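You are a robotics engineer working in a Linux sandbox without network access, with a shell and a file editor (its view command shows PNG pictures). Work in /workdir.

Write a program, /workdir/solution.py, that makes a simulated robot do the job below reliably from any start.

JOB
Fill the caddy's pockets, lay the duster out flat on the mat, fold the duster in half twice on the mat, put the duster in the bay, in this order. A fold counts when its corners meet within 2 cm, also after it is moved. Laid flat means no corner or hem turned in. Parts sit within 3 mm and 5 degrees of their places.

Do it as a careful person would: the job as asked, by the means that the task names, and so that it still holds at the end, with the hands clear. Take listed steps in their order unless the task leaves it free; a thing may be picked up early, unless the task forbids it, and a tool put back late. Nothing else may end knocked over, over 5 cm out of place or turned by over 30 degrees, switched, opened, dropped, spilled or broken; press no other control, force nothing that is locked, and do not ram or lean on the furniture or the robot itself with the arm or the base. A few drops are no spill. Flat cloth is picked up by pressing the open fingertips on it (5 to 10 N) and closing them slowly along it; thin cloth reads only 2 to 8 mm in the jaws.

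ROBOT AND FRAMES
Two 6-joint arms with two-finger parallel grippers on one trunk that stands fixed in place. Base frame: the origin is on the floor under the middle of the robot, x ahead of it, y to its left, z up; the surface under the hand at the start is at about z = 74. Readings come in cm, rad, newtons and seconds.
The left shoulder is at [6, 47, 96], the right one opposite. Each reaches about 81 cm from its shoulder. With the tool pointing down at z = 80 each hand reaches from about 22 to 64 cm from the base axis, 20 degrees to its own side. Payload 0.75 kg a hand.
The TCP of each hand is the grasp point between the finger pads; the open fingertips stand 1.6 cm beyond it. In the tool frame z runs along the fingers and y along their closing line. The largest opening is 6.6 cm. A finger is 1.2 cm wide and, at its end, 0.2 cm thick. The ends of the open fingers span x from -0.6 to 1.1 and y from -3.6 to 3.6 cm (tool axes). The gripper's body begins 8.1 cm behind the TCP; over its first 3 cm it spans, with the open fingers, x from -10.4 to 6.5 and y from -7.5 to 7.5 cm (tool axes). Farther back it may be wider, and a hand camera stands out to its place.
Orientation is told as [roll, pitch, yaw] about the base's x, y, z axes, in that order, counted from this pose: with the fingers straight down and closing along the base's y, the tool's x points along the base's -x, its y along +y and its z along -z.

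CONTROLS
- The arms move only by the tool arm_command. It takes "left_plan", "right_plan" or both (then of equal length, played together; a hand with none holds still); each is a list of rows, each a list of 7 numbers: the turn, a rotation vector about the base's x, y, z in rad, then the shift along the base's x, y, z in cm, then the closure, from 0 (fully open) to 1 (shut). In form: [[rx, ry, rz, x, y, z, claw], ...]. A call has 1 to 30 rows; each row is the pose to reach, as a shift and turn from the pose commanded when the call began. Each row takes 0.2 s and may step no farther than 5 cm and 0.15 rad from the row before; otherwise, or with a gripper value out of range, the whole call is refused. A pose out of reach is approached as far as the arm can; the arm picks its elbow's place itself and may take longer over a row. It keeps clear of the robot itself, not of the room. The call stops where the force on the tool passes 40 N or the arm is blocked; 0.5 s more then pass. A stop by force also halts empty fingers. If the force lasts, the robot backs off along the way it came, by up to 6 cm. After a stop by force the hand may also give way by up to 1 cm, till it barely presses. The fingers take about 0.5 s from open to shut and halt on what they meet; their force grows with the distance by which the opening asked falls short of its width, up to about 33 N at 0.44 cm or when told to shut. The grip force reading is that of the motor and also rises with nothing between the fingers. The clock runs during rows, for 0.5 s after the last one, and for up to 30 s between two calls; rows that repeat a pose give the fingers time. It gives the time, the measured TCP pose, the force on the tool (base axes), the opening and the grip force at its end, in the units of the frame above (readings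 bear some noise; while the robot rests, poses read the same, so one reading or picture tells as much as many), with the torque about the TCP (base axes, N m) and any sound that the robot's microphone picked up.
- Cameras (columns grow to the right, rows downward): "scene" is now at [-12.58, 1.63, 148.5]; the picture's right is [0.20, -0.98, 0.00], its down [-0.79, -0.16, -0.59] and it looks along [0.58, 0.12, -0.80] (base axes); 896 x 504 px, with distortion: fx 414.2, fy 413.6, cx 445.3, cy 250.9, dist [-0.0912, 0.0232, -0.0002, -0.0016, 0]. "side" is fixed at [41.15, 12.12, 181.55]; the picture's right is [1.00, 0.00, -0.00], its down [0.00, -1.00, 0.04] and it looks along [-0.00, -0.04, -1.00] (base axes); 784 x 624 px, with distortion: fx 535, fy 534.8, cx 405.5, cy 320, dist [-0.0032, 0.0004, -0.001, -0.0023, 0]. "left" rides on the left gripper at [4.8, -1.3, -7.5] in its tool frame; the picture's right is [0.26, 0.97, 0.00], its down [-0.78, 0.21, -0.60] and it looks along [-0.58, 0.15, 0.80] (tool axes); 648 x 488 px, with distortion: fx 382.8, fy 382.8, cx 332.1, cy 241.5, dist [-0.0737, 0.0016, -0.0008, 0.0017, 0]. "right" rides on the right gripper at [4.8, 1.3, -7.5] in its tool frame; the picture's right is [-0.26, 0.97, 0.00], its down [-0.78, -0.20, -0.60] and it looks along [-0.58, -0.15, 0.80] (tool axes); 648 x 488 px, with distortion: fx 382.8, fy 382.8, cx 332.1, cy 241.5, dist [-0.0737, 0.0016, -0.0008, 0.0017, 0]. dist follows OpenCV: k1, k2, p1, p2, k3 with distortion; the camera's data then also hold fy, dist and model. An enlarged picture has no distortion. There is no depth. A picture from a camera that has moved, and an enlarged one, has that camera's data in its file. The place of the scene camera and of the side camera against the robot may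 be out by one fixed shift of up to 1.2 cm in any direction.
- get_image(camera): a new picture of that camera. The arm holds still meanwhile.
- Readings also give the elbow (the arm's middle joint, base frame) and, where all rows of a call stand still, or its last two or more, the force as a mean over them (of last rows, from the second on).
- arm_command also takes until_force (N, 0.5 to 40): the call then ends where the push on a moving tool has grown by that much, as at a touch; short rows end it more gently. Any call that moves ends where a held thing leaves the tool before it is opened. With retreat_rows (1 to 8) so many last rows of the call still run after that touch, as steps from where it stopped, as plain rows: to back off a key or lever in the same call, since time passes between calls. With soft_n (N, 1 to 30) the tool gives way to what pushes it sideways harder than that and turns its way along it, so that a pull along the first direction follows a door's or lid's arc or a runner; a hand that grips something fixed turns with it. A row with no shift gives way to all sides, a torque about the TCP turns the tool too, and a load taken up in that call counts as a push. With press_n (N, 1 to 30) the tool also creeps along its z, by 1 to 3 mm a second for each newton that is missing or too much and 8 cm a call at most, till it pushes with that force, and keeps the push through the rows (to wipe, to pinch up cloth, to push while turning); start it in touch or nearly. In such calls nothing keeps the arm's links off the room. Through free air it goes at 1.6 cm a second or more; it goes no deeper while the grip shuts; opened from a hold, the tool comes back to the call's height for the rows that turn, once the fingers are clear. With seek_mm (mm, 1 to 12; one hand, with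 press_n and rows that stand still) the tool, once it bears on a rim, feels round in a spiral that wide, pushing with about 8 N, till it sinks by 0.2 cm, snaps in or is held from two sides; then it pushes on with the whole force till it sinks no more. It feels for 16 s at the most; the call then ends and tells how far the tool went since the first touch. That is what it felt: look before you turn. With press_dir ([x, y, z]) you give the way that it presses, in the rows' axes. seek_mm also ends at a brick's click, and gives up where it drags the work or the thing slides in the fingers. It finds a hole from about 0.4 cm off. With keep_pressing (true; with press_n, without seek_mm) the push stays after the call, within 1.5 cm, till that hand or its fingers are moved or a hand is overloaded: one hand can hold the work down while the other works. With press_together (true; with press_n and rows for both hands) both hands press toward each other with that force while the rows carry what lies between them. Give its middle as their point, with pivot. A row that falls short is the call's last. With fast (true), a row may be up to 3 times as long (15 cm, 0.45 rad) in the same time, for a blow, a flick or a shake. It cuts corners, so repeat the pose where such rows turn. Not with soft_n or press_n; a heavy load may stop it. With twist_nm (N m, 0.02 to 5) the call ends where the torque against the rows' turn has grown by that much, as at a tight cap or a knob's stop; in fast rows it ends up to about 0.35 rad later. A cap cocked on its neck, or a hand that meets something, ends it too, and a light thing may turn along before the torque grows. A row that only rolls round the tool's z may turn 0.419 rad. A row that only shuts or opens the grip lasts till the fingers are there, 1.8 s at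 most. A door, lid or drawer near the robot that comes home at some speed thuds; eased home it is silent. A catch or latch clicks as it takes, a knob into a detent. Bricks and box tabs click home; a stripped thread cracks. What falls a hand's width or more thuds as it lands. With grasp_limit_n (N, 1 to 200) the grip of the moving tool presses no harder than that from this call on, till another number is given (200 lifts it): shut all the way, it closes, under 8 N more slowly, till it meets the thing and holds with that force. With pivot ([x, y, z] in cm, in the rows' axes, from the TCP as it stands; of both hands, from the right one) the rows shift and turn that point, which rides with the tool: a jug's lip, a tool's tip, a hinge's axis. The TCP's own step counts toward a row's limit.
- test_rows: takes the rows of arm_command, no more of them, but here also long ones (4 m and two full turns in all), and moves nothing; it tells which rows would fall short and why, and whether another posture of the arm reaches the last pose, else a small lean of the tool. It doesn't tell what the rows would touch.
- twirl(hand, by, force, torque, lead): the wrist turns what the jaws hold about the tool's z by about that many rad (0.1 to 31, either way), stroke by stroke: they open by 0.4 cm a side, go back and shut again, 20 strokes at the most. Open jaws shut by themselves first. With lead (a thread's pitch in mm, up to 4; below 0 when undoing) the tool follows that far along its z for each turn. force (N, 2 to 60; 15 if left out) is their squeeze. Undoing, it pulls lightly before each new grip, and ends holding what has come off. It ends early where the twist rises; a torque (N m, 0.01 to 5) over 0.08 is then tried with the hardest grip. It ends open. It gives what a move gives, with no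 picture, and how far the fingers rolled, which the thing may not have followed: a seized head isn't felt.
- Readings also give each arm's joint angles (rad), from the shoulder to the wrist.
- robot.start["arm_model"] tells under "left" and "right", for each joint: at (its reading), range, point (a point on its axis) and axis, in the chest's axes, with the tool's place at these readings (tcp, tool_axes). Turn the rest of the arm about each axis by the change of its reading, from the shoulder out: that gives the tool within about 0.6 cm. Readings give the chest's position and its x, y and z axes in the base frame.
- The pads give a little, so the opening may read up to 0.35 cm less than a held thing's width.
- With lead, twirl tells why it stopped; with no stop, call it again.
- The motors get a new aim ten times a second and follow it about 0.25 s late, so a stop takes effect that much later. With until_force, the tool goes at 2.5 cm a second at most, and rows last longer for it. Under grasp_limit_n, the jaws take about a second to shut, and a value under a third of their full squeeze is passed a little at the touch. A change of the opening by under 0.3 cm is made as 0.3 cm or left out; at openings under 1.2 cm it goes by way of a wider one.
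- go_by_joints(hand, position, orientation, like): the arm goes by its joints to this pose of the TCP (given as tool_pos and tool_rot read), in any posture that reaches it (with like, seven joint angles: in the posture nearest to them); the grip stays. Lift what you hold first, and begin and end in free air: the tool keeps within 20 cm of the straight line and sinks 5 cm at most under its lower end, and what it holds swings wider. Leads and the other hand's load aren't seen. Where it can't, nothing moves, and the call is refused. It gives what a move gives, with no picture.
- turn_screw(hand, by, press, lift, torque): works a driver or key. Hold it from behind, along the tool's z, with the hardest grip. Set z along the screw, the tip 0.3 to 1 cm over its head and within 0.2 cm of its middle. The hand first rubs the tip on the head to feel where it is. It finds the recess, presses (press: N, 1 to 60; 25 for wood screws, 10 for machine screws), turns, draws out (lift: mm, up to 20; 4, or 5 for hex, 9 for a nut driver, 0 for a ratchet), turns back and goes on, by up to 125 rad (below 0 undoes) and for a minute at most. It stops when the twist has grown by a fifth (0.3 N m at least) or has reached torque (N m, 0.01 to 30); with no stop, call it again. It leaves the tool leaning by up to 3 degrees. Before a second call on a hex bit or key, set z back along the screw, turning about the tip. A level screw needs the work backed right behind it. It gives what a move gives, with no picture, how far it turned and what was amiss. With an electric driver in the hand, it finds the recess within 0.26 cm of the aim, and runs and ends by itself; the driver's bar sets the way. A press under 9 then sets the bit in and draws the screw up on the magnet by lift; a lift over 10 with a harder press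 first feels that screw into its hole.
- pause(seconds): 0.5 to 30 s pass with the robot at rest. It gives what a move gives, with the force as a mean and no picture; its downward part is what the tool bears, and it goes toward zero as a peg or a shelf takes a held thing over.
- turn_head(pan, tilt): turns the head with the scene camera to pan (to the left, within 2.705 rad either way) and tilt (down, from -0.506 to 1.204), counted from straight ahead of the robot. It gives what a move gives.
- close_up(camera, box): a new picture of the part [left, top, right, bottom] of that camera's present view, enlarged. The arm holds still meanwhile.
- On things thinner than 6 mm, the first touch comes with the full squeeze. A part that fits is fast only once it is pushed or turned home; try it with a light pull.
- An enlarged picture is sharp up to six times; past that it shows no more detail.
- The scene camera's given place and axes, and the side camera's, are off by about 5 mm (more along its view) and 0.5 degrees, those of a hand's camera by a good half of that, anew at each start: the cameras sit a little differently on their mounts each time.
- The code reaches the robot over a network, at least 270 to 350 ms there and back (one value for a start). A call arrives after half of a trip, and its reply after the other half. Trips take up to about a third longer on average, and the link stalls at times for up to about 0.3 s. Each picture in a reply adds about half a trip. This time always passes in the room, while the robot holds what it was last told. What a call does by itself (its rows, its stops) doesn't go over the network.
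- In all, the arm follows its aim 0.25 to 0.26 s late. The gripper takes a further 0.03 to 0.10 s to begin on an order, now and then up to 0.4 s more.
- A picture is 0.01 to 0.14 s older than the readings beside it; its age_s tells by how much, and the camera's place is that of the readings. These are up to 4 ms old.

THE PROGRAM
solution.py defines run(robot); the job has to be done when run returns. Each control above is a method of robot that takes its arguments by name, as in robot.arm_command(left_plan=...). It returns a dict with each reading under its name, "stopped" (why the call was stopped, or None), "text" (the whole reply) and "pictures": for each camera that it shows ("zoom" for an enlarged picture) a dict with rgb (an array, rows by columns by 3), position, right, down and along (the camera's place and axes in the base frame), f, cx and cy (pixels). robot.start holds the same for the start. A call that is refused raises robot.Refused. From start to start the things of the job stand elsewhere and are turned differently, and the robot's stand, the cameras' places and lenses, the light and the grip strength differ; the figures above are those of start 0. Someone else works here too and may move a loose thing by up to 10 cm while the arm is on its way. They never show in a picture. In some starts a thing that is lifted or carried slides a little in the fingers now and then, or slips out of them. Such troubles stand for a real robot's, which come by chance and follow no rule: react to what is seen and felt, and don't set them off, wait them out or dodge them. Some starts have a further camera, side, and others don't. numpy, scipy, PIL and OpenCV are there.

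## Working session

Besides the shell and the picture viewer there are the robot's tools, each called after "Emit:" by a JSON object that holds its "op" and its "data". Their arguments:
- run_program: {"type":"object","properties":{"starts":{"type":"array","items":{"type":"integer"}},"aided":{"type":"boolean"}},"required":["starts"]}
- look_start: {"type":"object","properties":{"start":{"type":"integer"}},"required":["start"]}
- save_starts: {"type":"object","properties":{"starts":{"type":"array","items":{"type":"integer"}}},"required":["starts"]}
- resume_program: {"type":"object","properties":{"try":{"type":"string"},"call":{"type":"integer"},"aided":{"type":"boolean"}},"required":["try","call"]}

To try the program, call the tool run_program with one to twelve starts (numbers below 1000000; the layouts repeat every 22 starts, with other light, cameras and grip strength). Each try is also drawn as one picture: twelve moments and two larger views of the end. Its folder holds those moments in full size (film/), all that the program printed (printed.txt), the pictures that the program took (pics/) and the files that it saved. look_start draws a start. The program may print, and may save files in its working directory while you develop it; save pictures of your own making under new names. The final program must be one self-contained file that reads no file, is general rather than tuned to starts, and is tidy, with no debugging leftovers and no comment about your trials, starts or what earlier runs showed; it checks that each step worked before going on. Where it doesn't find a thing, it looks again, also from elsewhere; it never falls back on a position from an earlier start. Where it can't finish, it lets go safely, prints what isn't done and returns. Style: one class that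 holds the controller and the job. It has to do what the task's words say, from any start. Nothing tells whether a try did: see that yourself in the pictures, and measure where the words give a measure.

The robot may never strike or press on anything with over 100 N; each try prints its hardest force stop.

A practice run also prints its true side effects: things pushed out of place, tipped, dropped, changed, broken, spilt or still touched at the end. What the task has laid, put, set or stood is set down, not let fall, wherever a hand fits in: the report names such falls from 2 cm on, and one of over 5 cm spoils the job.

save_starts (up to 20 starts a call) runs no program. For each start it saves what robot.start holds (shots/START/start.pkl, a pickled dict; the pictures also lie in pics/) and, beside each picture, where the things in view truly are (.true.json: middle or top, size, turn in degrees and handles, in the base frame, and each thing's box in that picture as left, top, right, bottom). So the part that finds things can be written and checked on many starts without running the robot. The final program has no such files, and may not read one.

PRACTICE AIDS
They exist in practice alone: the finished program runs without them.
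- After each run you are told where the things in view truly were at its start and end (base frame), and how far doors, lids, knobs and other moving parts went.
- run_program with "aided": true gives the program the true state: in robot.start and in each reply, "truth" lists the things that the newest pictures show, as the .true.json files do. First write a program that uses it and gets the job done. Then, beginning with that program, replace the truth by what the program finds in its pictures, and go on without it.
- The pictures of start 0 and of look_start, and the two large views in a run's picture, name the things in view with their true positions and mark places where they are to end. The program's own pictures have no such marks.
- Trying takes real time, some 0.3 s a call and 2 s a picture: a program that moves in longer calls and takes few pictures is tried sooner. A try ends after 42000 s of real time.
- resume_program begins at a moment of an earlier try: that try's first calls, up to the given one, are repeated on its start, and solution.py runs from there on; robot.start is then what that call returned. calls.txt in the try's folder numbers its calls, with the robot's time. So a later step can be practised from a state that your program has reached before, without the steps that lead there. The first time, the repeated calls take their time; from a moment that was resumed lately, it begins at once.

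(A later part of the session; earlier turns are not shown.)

```bash
cd /workdir; ls; ls dev src; wc -l src/*.py dev/*.py; cat src/f_duster.py
```

```text
cache
dev
pics
runs
shots
solution.py
src
start0
v
dev:
__pycache__
build.py
byv.py
cal.pkl
cl.py
cl2.py
cl3.py
corner.py
crep.py
dbg.py
ear.py
f1tab.py
f_old.py
fake.py
full.py
job.py
last.py
lib.py
multi.py
pa.py
pick.py
ps.py
pv.py
rep.py
sheet.py
st2.py
states.py
t1.py
t10.py
t11.py
t12.py
t13.py
t14.py
t15.py
t16.py
t17.py
t18.py
t19.py
t2.py
t20.py
t21.py
t22.py
t23.py
t24.py
t25.py
t26.py
t27.py
t28.py
t29.py
t3.py
t30.py
t31.py
t32.py
t4.py
t5.py
t6.py
t7.py
t8.py
t9.py
tipdata.py
vis0.py
x1.py
x2.py
x3.py

src:
a_geom.py
b_cloth.py
c_parts.py
d_ctrl.py
e_caddy.py
f_duster.py
   393 src/a_geom.py
   140 src/b_cloth.py
   322 src/c_parts.py
   202 src/d_ctrl.py
   295 src/e_caddy.py
   459 src/f_duster.py
     3 dev/build.py
    15 dev/byv.py
    40 dev/cl.py
   130 dev/cl2.py
    39 dev/cl3.py
    12 dev/corner.py
    12 dev/crep.py
    82 dev/dbg.py
    15 dev/ear.py
    14 dev/f1tab.py
   311 dev/f_old.py
    26 dev/fake.py
    24 dev/full.py
  1811 dev/job.py
     7 dev/last.py
   111 dev/lib.py
    10 dev/multi.py
    23 dev/pa.py
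     8 dev/pick.py
    14 dev/ps.py
    27 dev/pv.py
    17 dev/rep.py
    15 dev/sheet.py
    10 dev/st2.py
    24 dev/states.py
    10 dev/t1.py
    10 dev/t10.py
     9 dev/t11.py
    13 dev/t12.py
    13 dev/t13.py
    12 dev/t14.py
    13 dev/t15.py
    18 dev/t16.py
     3 dev/t17.py
    14 dev/t18.py
    14 dev/t19.py
    10 dev/t2.py
     9 dev/t20.py
    12 dev/t21.py
    31 dev/t22.py
    16 dev/t23.py
     9 dev/t24.py
    10 dev/t25.py
    11 dev/t26.py
    24 dev/t27.py
    13 dev/t28.py
    17 dev/t29.py
    19 dev/t3.py
     8 dev/t30.py
    18 dev/t31.py
    11 dev/t32.py
     8 dev/t4.py
     8 dev/t5.py
     7 dev/t6.py
     5 dev/t7.py
    18 dev/t8.py
    16 dev/t9.py
    43 dev/tipdata.py
    77 dev/vis0.py
    93 dev/x1.py
   134 dev/x2.py
   107 dev/x3.py
  5474 total

    # ------------------------------------------------------------ handling cloth

    def tip(self, hand):
        place, axes = self.pose(hand)
        return place + tip_offset(axes)

    def is_clear(self, place, axes, gap):
        """Whether the gripper keeps off the table, the robot's deck and the back of the bench."""
        points = body(place, axes, gap)
        x, height = points[:, 0], points[:, 2] - TABLE
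        base = min(norm(points[:, :2] - arm.shoulder[:2]).min() for arm in self.arms.values())
        return not (np.any(height[16:] < 0.7) or np.any((x < 18.3) & (height < 9.5)) or base < 11.8
                    or np.any((x > self.mat.centre[0] + 22 + 0.3 * height) & (height < 28)))

    def stance(self, hand, spot, yaw, lean=0.0, gap=4.5, roll=0.0):
        """A pose with the fingertips at the spot, leaning as near to the given angle as can be."""
        for tried in sorted(np.arange(-0.5, 0.78, 0.06), key=lambda angle: abs(angle - lean)):
            pose = tip_pose(spot, turn(np.r_[roll * toward(yaw), 0]) @ tool_axes(yaw, tried))
            if (reaches(self.arms[hand], *pose) and self.is_clear(*pose, gap)
                    and clearance(body(*pose, gap), self.blocks()) > 1.0):
                return pose
        return None

    def reaching(self, hand, spot, height, yaw, lean=0.0):
        """A pose with the fingertips at the spot: tilted and turned away from the shoulder as far as needed."""
        spot = at_height(spot, height)
        out = unit((spot - self.arms[hand].shoulder)[:2])
        twist = wrap(heading(out) - yaw)
        for short in np.arange(0, 30, 1.5):
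            for tilt, share in sorted(product(np.arange(0, 1.2, 0.04), (0, 0.1, 0.25)), key=lambda c: c[0] + 3 * c[1]):
                axes = turn(tilt * np.r_[-across(out), 0]) @ tool_axes(yaw + share * twist, lean)
                pose = tip_pose(spot - np.r_[short * out, 0], axes)
                if reaches(self.arms[hand], *pose) and self.is_clear(*pose, 0.0):
                    return pose
        return self.goal(hand)

    def carry(self, paths, speed=14.0, **options):
        """Lead the fingertips through waypoints (spot, height, yaw, lean)."""
        return self.travel({hand: [self.reaching(hand, *point) for point in path] for hand, path in paths.items()},
                           speed=speed, **options)

    def lay_down(self, paths, speed=14.0):
        """Carry the fingertips down through waypoints, making up on the way for how high they really are."""
        for points in zip(*paths.values()):
            poses = {hand: self.reaching(hand, *point) for hand, point in zip(paths, points)}
            self.travel({hand: [(place + (self.goal(hand)[0] - self.pose(hand)[0]) * UP, axes)]
                         for hand, (place, axes) in poses.items()}, speed=speed)

    def correct(self, poses, deeper=0.0):
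        """Add what the tools lack of these poses to their command."""
        paths = {}
        for hand, (place, axes) in poses.items():
            now, goal = self.pose(hand), self.goal(hand)
            paths[hand] = [(goal[0] + place - now[0] - deeper * UP, axes @ now[1].T @ goal[1])]
        self.travel(paths, speed=6, rest=1)

    def come_down(self, poses, gap, clear=8.0):
        """Bring open fingers over these poses, and gently down into them."""
        paths = {}
        for hand, (place, axes) in poses.items():
            start = self.goal(hand)[0]
            paths[hand] = [(np.r_[start[:2], max(start[2], place[2] + clear)],), (place + clear * UP, axes, gap),
                           (place + 1.5 * UP,)]
        self.travel(paths, rest=1)
        self.correct(poses, -0.6)
        self.correct(poses)

    def gather(self, hands, slide=np.zeros(3), **options):
        """Shut the fingers slowly along the cloth."""
        paths = {}
        for hand in hands:
            place, gap = self.goal(hand)[0], self.gap[hand]
            steps = [gap] * (4 if options else 1) + list(np.arange(gap - 0.65, 1.6, -0.65)) + [1.3, 0.55, 0.0]
            paths[hand] = [(place + slide * (1 - step / gap), None, step) for step in steps]
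        self.travel(paths, **options)

    def holds_cloth(self, hand):
        return self.opening(hand) > 0.08

    def take_up(self, hands):
        """Raise a pinch a little, and grip anew where the fingers have jammed short of full force."""
        low = {hand: self.pose(hand)[0] for hand in hands}
        self.travel({hand: [(self.goal(hand)[0] + 2.8 * UP,)] for hand in hands}, speed=8, rest=1)
        for hand in hands:
            self.aim[hand][0][2] = self.reading(hand)[0][2] + 0.7
        for _ in range(3):
            weak = [hand for hand in hands if self.holds_cloth(hand) and self.state[hand + "_grasp_force"] < 12]
            if not weak:
                break
            self.travel({hand: [(low[hand] + 0.3 * UP,), (), (None, None, 1.3), (None, None, 0.0), self.goal(hand)]
                         for hand in weak}, rest=1)

    def pinch(self, poses, gap=4.5, inward=None):
        """Press the open fingertips on the cloth and pinch it up. True if every hand has it.

        A hand that comes up empty tries again, a little nearer to the inward point if one is given.
        """
        empty = dict(poses)
        for _ in range(3):
            self.come_down(empty, gap)
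            self.gather(empty, press_n=4, press_dir=[0, 0, -1])
            self.take_up(empty)
            empty = {hand: (place if inward is None else place + np.r_[1.2 * unit(inward - place[:2]), 0], axes)
                     for hand, (place, axes) in empty.items() if not self.holds_cloth(hand)}
            if not empty:
                break
        return all(map(self.holds_cloth, poses))

    def straddle(self, hand, pose, gap):
        """Shut the fingers on what stands up between them, without pressing on the cloth below."""
        self.come_down({hand: pose}, gap, 5.0)
        self.gather([hand])
        self.take_up([hand])

    def smooth_out(self, hands, sweep):
        """Set a pinch down and open the fingers along the cloth, so that it lies flat again."""
        self.correct({hand: (self.pose(hand)[0] + (TABLE + 0.15 - self.tip(hand)[2]) * UP, self.pose(hand)[1])
                      for hand in hands}, 0.3)
        self.travel({hand: [(self.goal(hand)[0] + np.r_[sweep, 0], None, 4.5)] for hand in hands}, rows=4, rest=1)
        self.park(*hands)

    def let_go(self, hands, sweep=np.zeros(2)):
        """Open the fingers and draw them out of the cloth."""
        paths = {}
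        for hand in hands:
            place = self.goal(hand)[0]
            paths[hand] = [(None, None, 2.2), (place + np.r_[sweep, 0.5], None, 3.2), (place + np.r_[1.3 * sweep, 7],)]
        self.travel(paths, speed=8)
        self.park(*hands)

    # ------------------------------------------------------------ opening the duster

    def see_duster(self):
        """The duster's outline from an enlarged picture, looking round for it if need be."""
        bench, region = square(self.mat.centre, [25, 62]), square(self.work_centre(False), [25, 30])
        for _ in range(3):
            duster = find_duster(self.scene(at_height(region, 0.0)), bench)
            if duster and duster.whole:
                return duster
            duster = find_duster(self.scene(), bench)
            if duster:
                region = square(duster.centre, 27)
        return duster

    def work_centre(self, on_mat=True):
        """The place for the open duster that both arms reach best: wholly on the mat, or anywhere near it."""
        room = np.full(2, MAT_HALF - CLOTH / 2 - 1.5) if on_mat else np.array([5.5, 14.0])
        return np.clip([43.5, 0.0], self.mat.centre - room, self.mat.centre + room)

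    def pinch_near(self, hand, duster, tip, yaw, lean, within):
        """The best pinch at an outline's tip with both fingertips well on the cloth, and its cost."""
        offsets = np.mgrid[-7:7.1:0.35, -7:7.1:0.35].reshape(2, -1).T
        middles = tip.spot + offsets[depth_in(duster.outline, tip.spot + offsets) > 1.2]
        parallax = np.clip(4 * tip.rough - 0.6, 0, 1.5) * unit(tip.spot - duster.view.place[:2])
        options = []
        for change in np.linspace(-within, within, 13):
            ends = square([0, 0], [1.05, 2.25], yaw + change)
            depth = depth_in(duster.outline, middles + np.vstack([ends, ends + parallax])[:, None]).min(0)
            costs = norm(middles - tip.spot) + 6 * np.maximum(0.7 - depth, 0)
            if len(costs):
                options.append((costs.min() + 1.2 * abs(change), middles[costs.argmin()], yaw + change))
        for cost, middle, facing in sorted(options, key=lambda option: option[0]):
            pose = self.stance(hand, at_height(middle, 0.3), facing, lean)
            if pose:
                return Bag(pose=pose, cost=cost, yaw=facing)
        return None

    def pinch_pair(self, duster, tips):
        """Pinches for both hands at two tips of the outline, facing one another, or None."""
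        line = np.pi / 2 + wrap(heading(tips[LEFT].spot - tips[RIGHT].spot) - np.pi / 2)
        if abs(line - np.pi / 2) > 1.9:
            return None
        for lean in (0.3, 0.7):
            grips = {hand: self.pinch_near(hand, duster, tips[hand], line - np.pi * (hand == LEFT), lean, 1.5)
                     for hand in SIDE}
            if not all(grips.values()):
                return None
            if cdist(*(body(*grip.pose, 4.5) for grip in grips.values())).min() > 3:
                return grips
        return None

    def best_pair(self, duster, tips, whim):
        """The best two-handed pass that the arms can make, or None. With some whim it isn't always the same."""
        pairs = [(pair_merit(duster, a, b) + whim * self.dice.random(), a, b)
                 for a, b in permutations(tips, 2) if norm(a.spot - b.spot) > 14]
        best = None
        for merit, a, b in sorted(pairs, key=lambda pair: -pair[0])[:24]:
            grips = self.pinch_pair(duster, {LEFT: a, RIGHT: b}) if best is None or merit > best.merit else None
            if grips:
                merit -= 0.02 * sum(max(grip.cost - 3.5, 0) for grip in grips.values())
                if best is None or merit > best.merit:
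                    best = Bag(merit=merit, grips=grips, way=np.sign((duster.centre - a.spot) @ across(a.spot - b.spot)))
        return best

    def best_single(self, duster, tips):
        """The tip that is most likely a corner, as a hand and its pinch."""
        for tip in sorted(tips, key=lambda tip: -tip.odds - 0.02 * norm(tip.spot - duster.centre)):
            for hand in SIDE:
                grip = self.pinch_near(hand, duster, tip, heading(tip.spot - self.arms[hand].shoulder[:2]), 0.0, 1.5)
                if grip:
                    return hand, grip
        return None

    def apart(self, lines):
        """Waypoints for both hands at the ends of level lines (centre, width, height, and heading if not along y)."""
        paths = {hand: [] for hand in SIDE}
        for (centre, width, height, *line), hand in product(lines, SIDE):
            line, lean = line[0] if line else np.pi / 2, float(np.interp(width, [12, 22], [0.75, 0.3]))
            paths[hand].append((centre + SIDE[hand] * width / 2 * toward(line), height, line - np.pi * (hand == LEFT), lean))
        return paths

    def hand_span(self):
        return float(norm(self.tip(LEFT) - self.tip(RIGHT)))

    def hang_between(self, centre, width, height, **options):
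        """Lift what both hands hold, and swing it square to the robot."""
        left, right = self.tip(LEFT)[:2], self.tip(RIGHT)[:2]
        start, twist = (left + right) / 2, wrap(heading(left - right) - np.pi / 2)
        self.carry(self.apart([(start + part ** 2 * (centre - start), width, part * height,
                                np.pi / 2 + twist * (1 - part ** 2)) for part in np.linspace(0.25, 1, 4)]), **options)

    def pull_taut(self, centre, width, height):
        """Draw the hands apart till the cloth holds them back."""
        while width < 42 and width - self.hand_span() < 1.7 and all(map(self.holds_cloth, SIDE)):
            width += 2.0
            self.carry(self.apart([(centre, width, height)]), rest=1)
        return self.hand_span() + 0.8

    def spread(self, way, on_mat):
        """Hang the duster between both hands and lay it down, moving this way along x."""
        centre, width, way = self.work_centre(False), self.hand_span() + 0.8, np.array([way, 0])
        self.hang_between(centre - 8 * way, width, 30.0)
        width = self.pull_taut(centre - 8 * way, width, 30.0)
        end, top = self.work_centre(on_mat) + (CLOTH / 2 - 4.8) * way, 27.0 if on_mat else 29.0
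        end[1] = max(end[1], self.mat.centre[1] - 27 + width / 2)
        self.carry(self.apart([(end - (top + 3) * way, width, top)]), rest=3)
        self.lay_down(self.apart([(end - back * way, width, height) for back, height in ((16, 14), (4, 3.2), (0, 1.0))]))
        self.smooth_out(SIDE, 2.6 * way)
        self.laid = [end + [0, side * width / 2] for side in (1, -1)]

    def trail(self, duster, hand, grip):
        """Hang the duster from one pinch, so that it untwists, and trail it across the bench."""
        if not self.pinch({hand: grip.pose}, inward=duster.centre):
            self.park(hand)
            return
        start, end = self.work_centre(False) + {LEFT: [[1, -16], [-6, 22]], RIGHT: [[11, 14], [-10, -12]]}[hand]
        yaw = heading(start - self.arms[hand].shoulder[:2])
        self.carry({hand: [(self.tip(hand), 15.0, grip.yaw), ((self.tip(hand)[:2] + start) / 2, 36.0, yaw),
                           (start, 36.0, yaw)]}, speed=16)
        self.lay_down({hand: [(start + part * (end - start), height, yaw)
                              for part, height in ((0.5, 19.0), (0.9, 4.5), (1.0, 1.5))]})
        self.smooth_out([hand], 1.5 * unit(end - start))
        self.laid = [end, end]

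    def turn_out(self, duster, shape, corner):
        """Grip a corner that stands up by its faces and turn the duster over, which bends it straight."""
        out = toward(shape.yaw + (corner + 0.5) * np.pi / 2)
        spot = square(shape.centre, shape.size / 2, shape.yaw)[corner] - 2.3 * out
        hems = [(hand, other, Bag(spot=shape.corners[(corner + step) % 4], rough=0.0))
                for hand, other in permutations(SIDE) for step in (1, -1)]
        for hand, other, mate in sorted(hems, key=lambda hem: SIDE[hem[0]] * (hem[2].spot - spot)[1])[:3]:
            facing = heading(mate.spot - spot)
            pose = self.stance(hand, at_height(spot, 0.75), facing + wrap(heading(across(out)) - facing, np.pi), 0.3, 5.5)
            grip = self.pinch_near(other, duster, mate, facing + np.pi, 0.3, 0.5)
            if pose and grip:
                self.straddle(hand, pose, 5.5)
                self.pinch({other: grip.pose}, inward=duster.centre)
                self.spread(np.sign(SIDE[hand] * (shape.centre - spot) @ across(mate.spot - spot)), False)
                return True
        return False

    def open_further(self, duster, shape, stuck):
        """One pass toward a flat duster: between both hands if they can take it, else from one."""
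        corner, tips = turned_in(shape), outline_tips(duster, self.laid)
        self.handled["turned in"] += corner is not None
        if corner is not None and self.handled["turned in"] % 3 != 1 and self.turn_out(duster, shape, corner):
            return
        afresh = self.laid is None or (stuck % 4 == 3 and duster.area < 0.7 * CLOTH ** 2)
        plan = None if afresh else self.best_pair(duster, tips, 0.1 * min(stuck, 3))
        single = None if plan else self.best_single(duster, tips)
        if single:
            self.trail(duster, *single)
        elif plan and not self.pinch({hand: grip.pose for hand, grip in plan.grips.items()}, inward=duster.centre):
            self.smooth_out(SIDE, [0, 0])
        elif plan:
            self.spread(plan.way if corner is None else -plan.way, corner is None and duster.area > 0.8 * CLOTH ** 2)

    def lay_flat(self):
        """Open the duster pass by pass till it lies flat on the mat. The pinches for its first fold, or None."""
        largest, stuck = 0.0, 0
        while self.handled["passes"] < MOST_PASSES:
            self.handled["passes"] += 1
            duster = self.see_duster()
            if duster is None:
                return None
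            shape = fit_rectangle(duster.outline)
            poses = self.first_fold_pinches(shape)
            if poses:
                return poses
            largest, stuck = (duster.area, 0) if duster.area > largest + 20 else (largest, stuck + 1)
            self.open_further(duster, shape, stuck)
        return None

    # ------------------------------------------------------------ folding

    def is_on_mat(self, shape):
        return bool(np.abs((shape.corners - self.mat.centre) @ about_z(self.mat.yaw)[:2, :2]).max() < MAT_HALF + 0.3)

    def first_fold_pinches(self, shape):
        """Pinches at both ends of the flat duster's middle line, or None if it doesn't lie right."""
        if not (has_shape(shape, CLOTH, CLOTH, 1.0) and self.is_on_mat(shape) and abs(shape.yaw) < 0.35):
            return None
        far_left, near_left, near_right, far_right = shape.corners
        ends = {}
        for hand, far, near in ((LEFT, far_left, near_left), (RIGHT, far_right, near_right)):
            slack = np.clip(CLOTH - 0.2 - norm(far - near), 0, 1) * np.sign(self.laid[0][0] - shape.centre[0])
            ends[hand] = (far + near) / 2 + (0.2 + slack / 2) * unit(far - near)
        line = heading(ends[LEFT] - ends[RIGHT])
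        poses = {hand: self.stance(hand, at_height(ends[hand] - 2.2 * SIDE[hand] * toward(line), 0.3),
                                   line - np.pi * (hand == LEFT), 0.3) for hand in SIDE}
        return poses if all(poses.values()) else None

    def fold_lengthwise(self, poses):
        """Hang the duster from its middle line and lay it down with the crease toward the robot."""
        if not self.pinch(poses):
            self.smooth_out(SIDE, [0, 0])
            return
        width = self.hand_span() + 0.8
        end = np.array([np.clip(42, *(self.mat.centre[0] + np.array([-8, 8]))) - 6.0, self.work_centre()[1]])
        self.hang_between(end + [16, 0], width, 15.5, speed=10, rest=3)
        self.lay_down(self.apart([(end + [back, 0], width, height) for back, height in ((12, 12), (2, 3), (0, 1))]), 10)
        self.let_go(SIDE, np.array([-3.0, 0]))
        self.laid = [end + [0, side * width / 2] for side in (1, -1)]

    def fold_across(self, shape):
        """Fold the strip in half toward the caddy.

        A pinch takes only the upper layer, except at the crease. So a ridge is raised there first;
        it runs across both layers, and the fingers then close on it at the strip's middle.
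        """
        hand = LEFT if shape.centre[1] > 5 else RIGHT
        out = toward(shape.yaw)
        middle = shape.centre + 0.4 * across(out)
        crease = self.stance(hand, at_height(middle - (shape.size[0] / 2 - 1.7) * out, 0.3), shape.yaw, gap=6.5)
        ridge = self.stance(hand, at_height(middle, 0.45), shape.yaw)
        if not (crease and ridge and self.pinch({hand: crease}, 6.5)):
            self.park(hand)
            return
        self.travel({hand: [(crease[0] + 4 * UP,), (crease[0] + 0.3 * UP,), (None, None, 2.0), (crease[0] + 6 * UP,)]}, speed=7)
        self.straddle(hand, ridge, 4.5)
        if self.opening(hand) < 0.34:
            self.smooth_out([hand], [0, 0])
            return
        end = np.array([middle[0], self.work_centre()[1] - 12])
        self.carry({hand: [(middle, 11.0, shape.yaw), (end + [0, 15], 15.5, 0.0)]}, speed=10, rest=3)
        self.lay_down({hand: [(end + [0, back], height, 0.0) for back, height in ((11, 12), (2, 3.5), (0, 1.2))]}, 10)
        self.let_go([hand], np.array([0, -3.0]))
        self.laid = [end + [side * CLOTH / 4, 0] for side in (1, -1)]

    def see_shape(self):
        duster = self.see_duster()
        return duster and fit_rectangle(duster.outline)

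    def fold_twice(self):
        """Lay the duster flat and fold it, beginning anew where a fold goes wrong. The packet's shape, or None."""
        for poses in iter(self.lay_flat, None):
            self.fold_lengthwise(poses)
            shape = self.see_shape()
            for _ in range(3):
                if not (shape and is_strip(shape) and self.is_on_mat(shape)):
                    break
                self.fold_across(shape)
                shape = self.see_shape()
                if shape and is_packet(shape) and self.is_on_mat(shape):
                    return shape
        return None

    # ------------------------------------------------------------ stowing

    def bay_centre(self):
        return placed(self.caddy, [BAY_MIDDLE, 0, 0])[:2]

    def scoop(self, shape):
        """Grip all layers of the packet at its last crease: one finger slides under it as the two close."""
        inward = across(toward(shape.yaw))
        spot = shape.centre - (shape.size[1] / 2 - 1.45) * inward - 0.4 * toward(shape.yaw)
        pose = self.stance(RIGHT, at_height(spot, 0.25), shape.yaw, roll=0.11)
        if pose is None:
            return False
        self.come_down({RIGHT: pose}, 4.5)
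        self.correct({RIGHT: pose}, 0.5)
        self.gather([RIGHT], np.r_[2.25 * inward, 0])
        self.take_up([RIGHT])
        if self.opening(RIGHT) < 0.34:
            self.smooth_out([RIGHT], [0, 0])
            return False
        return True

    def lay_in_bay(self, shape):
        """Lead the packet low over the bench, so that its layers keep together, and into the bay."""
        bay, yaw, start = self.bay_centre(), heading(self.caddy[1][:, 0]), self.tip(RIGHT)[:2]
        left = across(toward(yaw))
        self.carry({RIGHT: [(start + [0.2 * (bay[0] - start[0]), -3], 4.0, shape.yaw),
                            ([bay[0], max(start[1] - 12, bay[1] + 20)], 6.0, yaw),
                            (bay + 16 * left, 7.0, yaw), (bay + 5 * left, 7.0, yaw)]}, speed=10)
        self.lay_down({RIGHT: [(bay - 2 * left, 5.0, yaw), (bay - 5.5 * left, 2.0, yaw)]}, 8)
        self.let_go([RIGHT], -left)

    def is_stowed(self):
        """Whether the hand's camera shows the folded duster lying within the bay."""
        bay, yaw = self.bay_centre(), heading(self.caddy[1][:, 0])
        self.move(RIGHT, *self.viewpoint(RIGHT, bay), FULL_GAP, speed=22, rest=3)
        duster = find_duster(self.glance(RIGHT), square(bay + toward(yaw), BAY_HALF + 2, yaw), FLOOR + 0.8)
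        self.park(RIGHT)
        if duster is None:
            return False
        shape = fit_rectangle(duster.outline)
        over = (np.abs((duster.outline - bay) @ about_z(yaw)[:2, :2]) - BAY_HALF).max()
        self.note(f"BAY {shape.centre - bay} {shape.size} {shape.blunt} {shape.stray:.2f} over {over:.2f}")
        return over < 0.5 and has_shape(shape, CLOTH / 2, CLOTH / 2, 2.0)

    def stow(self, shape):
        """Put the packet in the bay, taking it up again while it stays folded. True once it lies there."""
        for _ in range(4):
            if self.locate_caddy() and self.scoop(shape):
                self.lay_in_bay(shape)
                if self.is_stowed():
                    return True
            shape = self.see_shape()
            if not (shape and is_packet(shape)):
                break
        return False

    # ------------------------------------------------------------ the whole job

    def prepare(self):
        """Level the scene camera and calibrate both arms on the mat."""
        self.park(LEFT, RIGHT)
        if not self.find_table():
            return False
        for hand in (RIGHT, LEFT):
            calibrated = self.calibrate(hand)
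            self.park(hand)
            if not calibrated:
                return False
        return True

    def work(self):
        """Do the steps in their order, and tell what is left undone."""
        if not self.prepare():
            return ["all of the job: the mat wasn't seen well enough"]
        undone_steps = [] if self.fill_caddy() else ["filling the caddy's pockets"]
        if self.caddy is None:
            return ["all of the job: the caddy wasn't found"]
        for packet in iter(self.fold_twice, None):
            if self.stow(packet):
                return undone_steps
        return undone_steps + ["laying the duster flat, folding it and putting it in the bay"]
```

```bash
cd /workdir; cat src/d_ctrl.py
```

```text
# ---------------------------------------------------------------- the job

class CaddyJob:
    """The controller of the two arms and the cameras, and the job that they do."""

    def __init__(self, robot):
        self.robot = robot
        self.state = robot.start
        chest = np.array(self.state["chest position"], float)
        self.arms = {hand: arm_shape(self.state["arm_model"][hand], chest, SIDE[hand]) for hand in SIDE}
        self.aim = {hand: self.reading(hand) for hand in SIDE}
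        self.gap = {hand: self.state[hand + "_opening"] for hand in SIDE}
        self.frame = {name: view_of(picture) for name, picture in self.state["pictures"].items()}
        self.scene_fix = (np.eye(3), np.zeros(3))
        self.shots = {hand: [] for hand in SIDE}
        self.mat = None
        self.caddy = None
        self.found = {}
        self.doubted = set()
        self.handled = Counter()
        self.laid = None
        self.dice = np.random.default_rng(0)

    # ------------------------------------------------------------ moving

    def call(self, control, **arguments):
        reply = getattr(self.robot, control)(**arguments)
        if "left_tool_pos" in reply:
            self.state = reply
        return reply

    def note(self, text):
        print(text)

    def reading(self, hand):
        return (np.array(self.state[hand + "_tool_pos"], float),
                Rotation.from_euler("xyz", self.state[hand + "_tool_rot"]).as_matrix() @ DOWNWARD)

    def pose(self, hand):
        """Where the tool really is."""
        return true_pose(self.arms[hand], *self.reading(hand))

    def goal(self, hand):
        """Where the tool is told to be; it trails this by friction and load."""
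        return true_pose(self.arms[hand], *self.aim[hand])

    def opening(self, hand):
        return self.state[hand + "_opening"]

    def travel(self, paths, speed=18.0, rows=1, rest=0, **options):
        """Lead hands through waypoints (place, axes, gap); None keeps a value. True unless stopped."""
        route = [{hand: (*self.goal(hand), self.gap[hand]) for hand in paths}]
        for points in zip(*paths.values()):
            ends = {hand: [old if new is None else new for old, new in zip(route[-1][hand], (*point, None, None, None))]
                    for hand, point in zip(paths, points)}
            route += rows_between(self.arms, route[-1], ends, speed * ROW_TIME, 0.13, rows)
        plan, last = [], {hand: (*self.aim[hand], self.gap[hand]) for hand in paths}
        for row in route[1:]:
            ends = {hand: (*motor_pose(self.arms[hand], place, axes), gap) for hand, (place, axes, gap) in row.items()}
            plan += rows_between(self.arms, last, ends, 4.9, 0.146, 1)
            last = ends
        plan += plan[-1:] * rest
        return all(self.play(plan[first:first + 30], options) for first in range(0, len(plan), 30))

    def play(self, rows, options):
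        plans = {hand + "_plan": [] for hand in rows[0]}
        for row in rows:
            for hand, (place, axes, gap) in row.items():
                change = np.r_[turn_of(axes @ self.aim[hand][1].T), place - self.aim[hand][0]]
                plans[hand + "_plan"].append([*change.tolist(), float(np.clip(1 - gap / FULL_GAP, 0, 1))])
        reply = self.call("arm_command", **plans, **options)
        stopped = reply["stopped"] or "out of reach" in reply["text"]
        if stopped:
            self.call("pause", seconds=0.5)
        for hand, (place, axes, gap) in rows[-1].items():
            self.aim[hand] = self.reading(hand) if stopped else (place, axes)
            self.gap[hand] = gap
        return not stopped

    def move(self, hand, place=None, axes=None, gap=None, **options):
        return self.travel({hand: [(place, axes, gap)]}, **options)

    def shift(self, hand, offset, **options):
        return self.move(hand, self.goal(hand)[0] + offset, **options)

    def making_up(self, hand, pose):
        """The command for a pose, with what the tool now lacks of its command added."""
        now, goal = self.pose(hand), self.goal(hand)
        return goal[0] + pose[0] - now[0], pose[1] @ now[1].T @ goal[1]

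    def steer(self, hand, pose, **options):
        return self.move(hand, *self.making_up(hand, pose), rest=1, **options)

    def park(self, *hands):
        """Take hands up and out of the scene camera's view of the table."""
        paths = {}
        for hand in hands:
            place, axes = self.goal(hand)
            home = self.arms[hand].shoulder + [24.0, 6.0 * SIDE[hand], 6.0]
            above = np.r_[place[:2], max(place[2], TABLE + 15)]
            paths[hand] = [(above, axes), (), (home, tool_axes(0.0), FULL_GAP)]
        self.travel(paths, speed=22, rest=1)
        for hand in hands:
            if norm(self.reading(hand)[0] - self.aim[hand][0]) > 1.2:
                self.call("pause", seconds=0.5)
                self.aim[hand] = self.reading(hand)

    # ------------------------------------------------------------ looking

    def grab(self, camera, box=None):
        if box is None:
            self.frame[camera] = view_of(self.call("get_image", camera=camera)["pictures"][camera])
            return self.frame[camera]
        return view_of(self.call("close_up", camera=camera, box=box)["pictures"]["zoom"])

    def levelled(self, view):
        rotation, shift = self.scene_fix
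        return posed(view, view.place + shift, rotation @ view.axes)

    def scene(self, points=None):
        """A picture of the scene camera: all of its view, or enlarged round these points."""
        if points is None:
            return self.levelled(self.grab("scene"))
        whole = self.levelled(self.frame["scene"])
        pixels = project(whole, points).reshape(-1, 2)
        size = np.array(whole.rgb.shape[1::-1])
        low = np.clip(pixels.min(0), 0, size - 40)
        high = np.clip(pixels.max(0), low + 39, size)
        return self.levelled(self.grab("scene", [int(value) for value in np.r_[low, high]]))

    def shoot(self, hand):
        return Bag(view=self.grab(hand), reading=self.reading(hand))

    def glance(self, hand):
        return hand_view(self.arms[hand], self.shoot(hand))

    # ------------------------------------------------------------ calibrating

    def find_table(self):
        """Face the mat and level the scene camera on it."""
        for pan, tilt in ((-0.1, 0.9), (0.4, 0.8), (-0.6, 0.8), (0.0, 0.6)):
            self.call("turn_head", pan=pan, tilt=tilt)
            self.call("pause", seconds=0.5)
            self.mat = find_mat(self.scene())
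            if self.mat is None:
                continue
            view = self.scene(at_height(square(self.mat.centre, 22), 0.0))
            found = align_to_mat(view, self.mat, at_height(self.mat.centre, 0.0), True)
            if found:
                self.scene_fix = (found[0].axes @ view.axes.T, found[0].place - view.place)
                return True
        return False

    def mat_viewpoints(self, hand, count):
        """Poses, as unlike one another as can be, from which the hand's camera sees the mat."""
        arm, rng, poses = self.arms[hand], np.random.default_rng(0), []
        for _ in range(4000):
            place = at_height(self.mat.centre + rng.uniform([-22, -40], [12, 40]), rng.uniform(17, 27))
            axes = tool_axes(heading(place - arm.shoulder) + rng.uniform(-1.3, 1.3), rng.uniform(-0.3, 0.7))
            sight = axes @ [-0.45, 0, 0.89]
            spot = place[:2] - sight[:2] * (place[2] - TABLE + 3) / sight[2]
            if (np.abs(spot - self.mat.centre).max() < 14 and place[0] > 27 and place[1] * SIDE[hand] > -14
                    and reaches(arm, place, axes, 1.5)):
                poses.append((place, axes))
        angles = np.array([inverse(arm, *pose) for pose in poses]) * [2, 1, 1, 1, 1, 0.6]
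        chosen = [int(norm(angles - np.median(angles, 0)).argmin())]
        while len(chosen) < count:
            chosen.append(int(norm(angles[:, None] - angles[chosen]).min(1).argmax()))
        order = chosen[:1]
        while len(order) < count:
            order.append(min(set(chosen) - set(order), key=lambda k: norm(angles[k] - angles[order[-1]])))
        return [poses[k] for k in order]

    def refit_arm(self, hand):
        """Find the joint offsets, base shift and camera mount that explain all pictures of the mat."""
        arm, shots = self.arms[hand], self.shots[hand]
        doubt = np.repeat([0.04, 0.04, 0.9, 0.3, 0.006], 3)

        def residuals(errors):
            parts = [errors / doubt]
            for shot in shots:
                view = hand_view(arm, shot, errors)
                parts += [turn_of(view.axes @ shot.true.axes.T) / 0.0015, (view.place - shot.true.place) / 0.06]
            return np.concatenate(parts)

        fit = least_squares(residuals, arm.errors, loss="soft_l1", f_scale=2.0, x_scale=doubt)
        arm.errors = fit.x
        return float(np.median(np.abs(fit.fun[15:])))

    def calibrate(self, hand):
        arm = self.arms[hand]
        for place, axes in self.mat_viewpoints(hand, 8):
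            self.move(hand, place, axes, FULL_GAP, speed=22, rest=3)
            shot = self.shoot(hand)
            found = align_to_mat(hand_view(arm, shot), self.mat, self.pose(hand)[0], len(self.shots[hand]) < 3)
            if found:
                shot.true = found[0]
                self.shots[hand].append(shot)
                spread = self.refit_arm(hand)
        return len(self.shots[hand]) >= 5 and spread < 1.5
```

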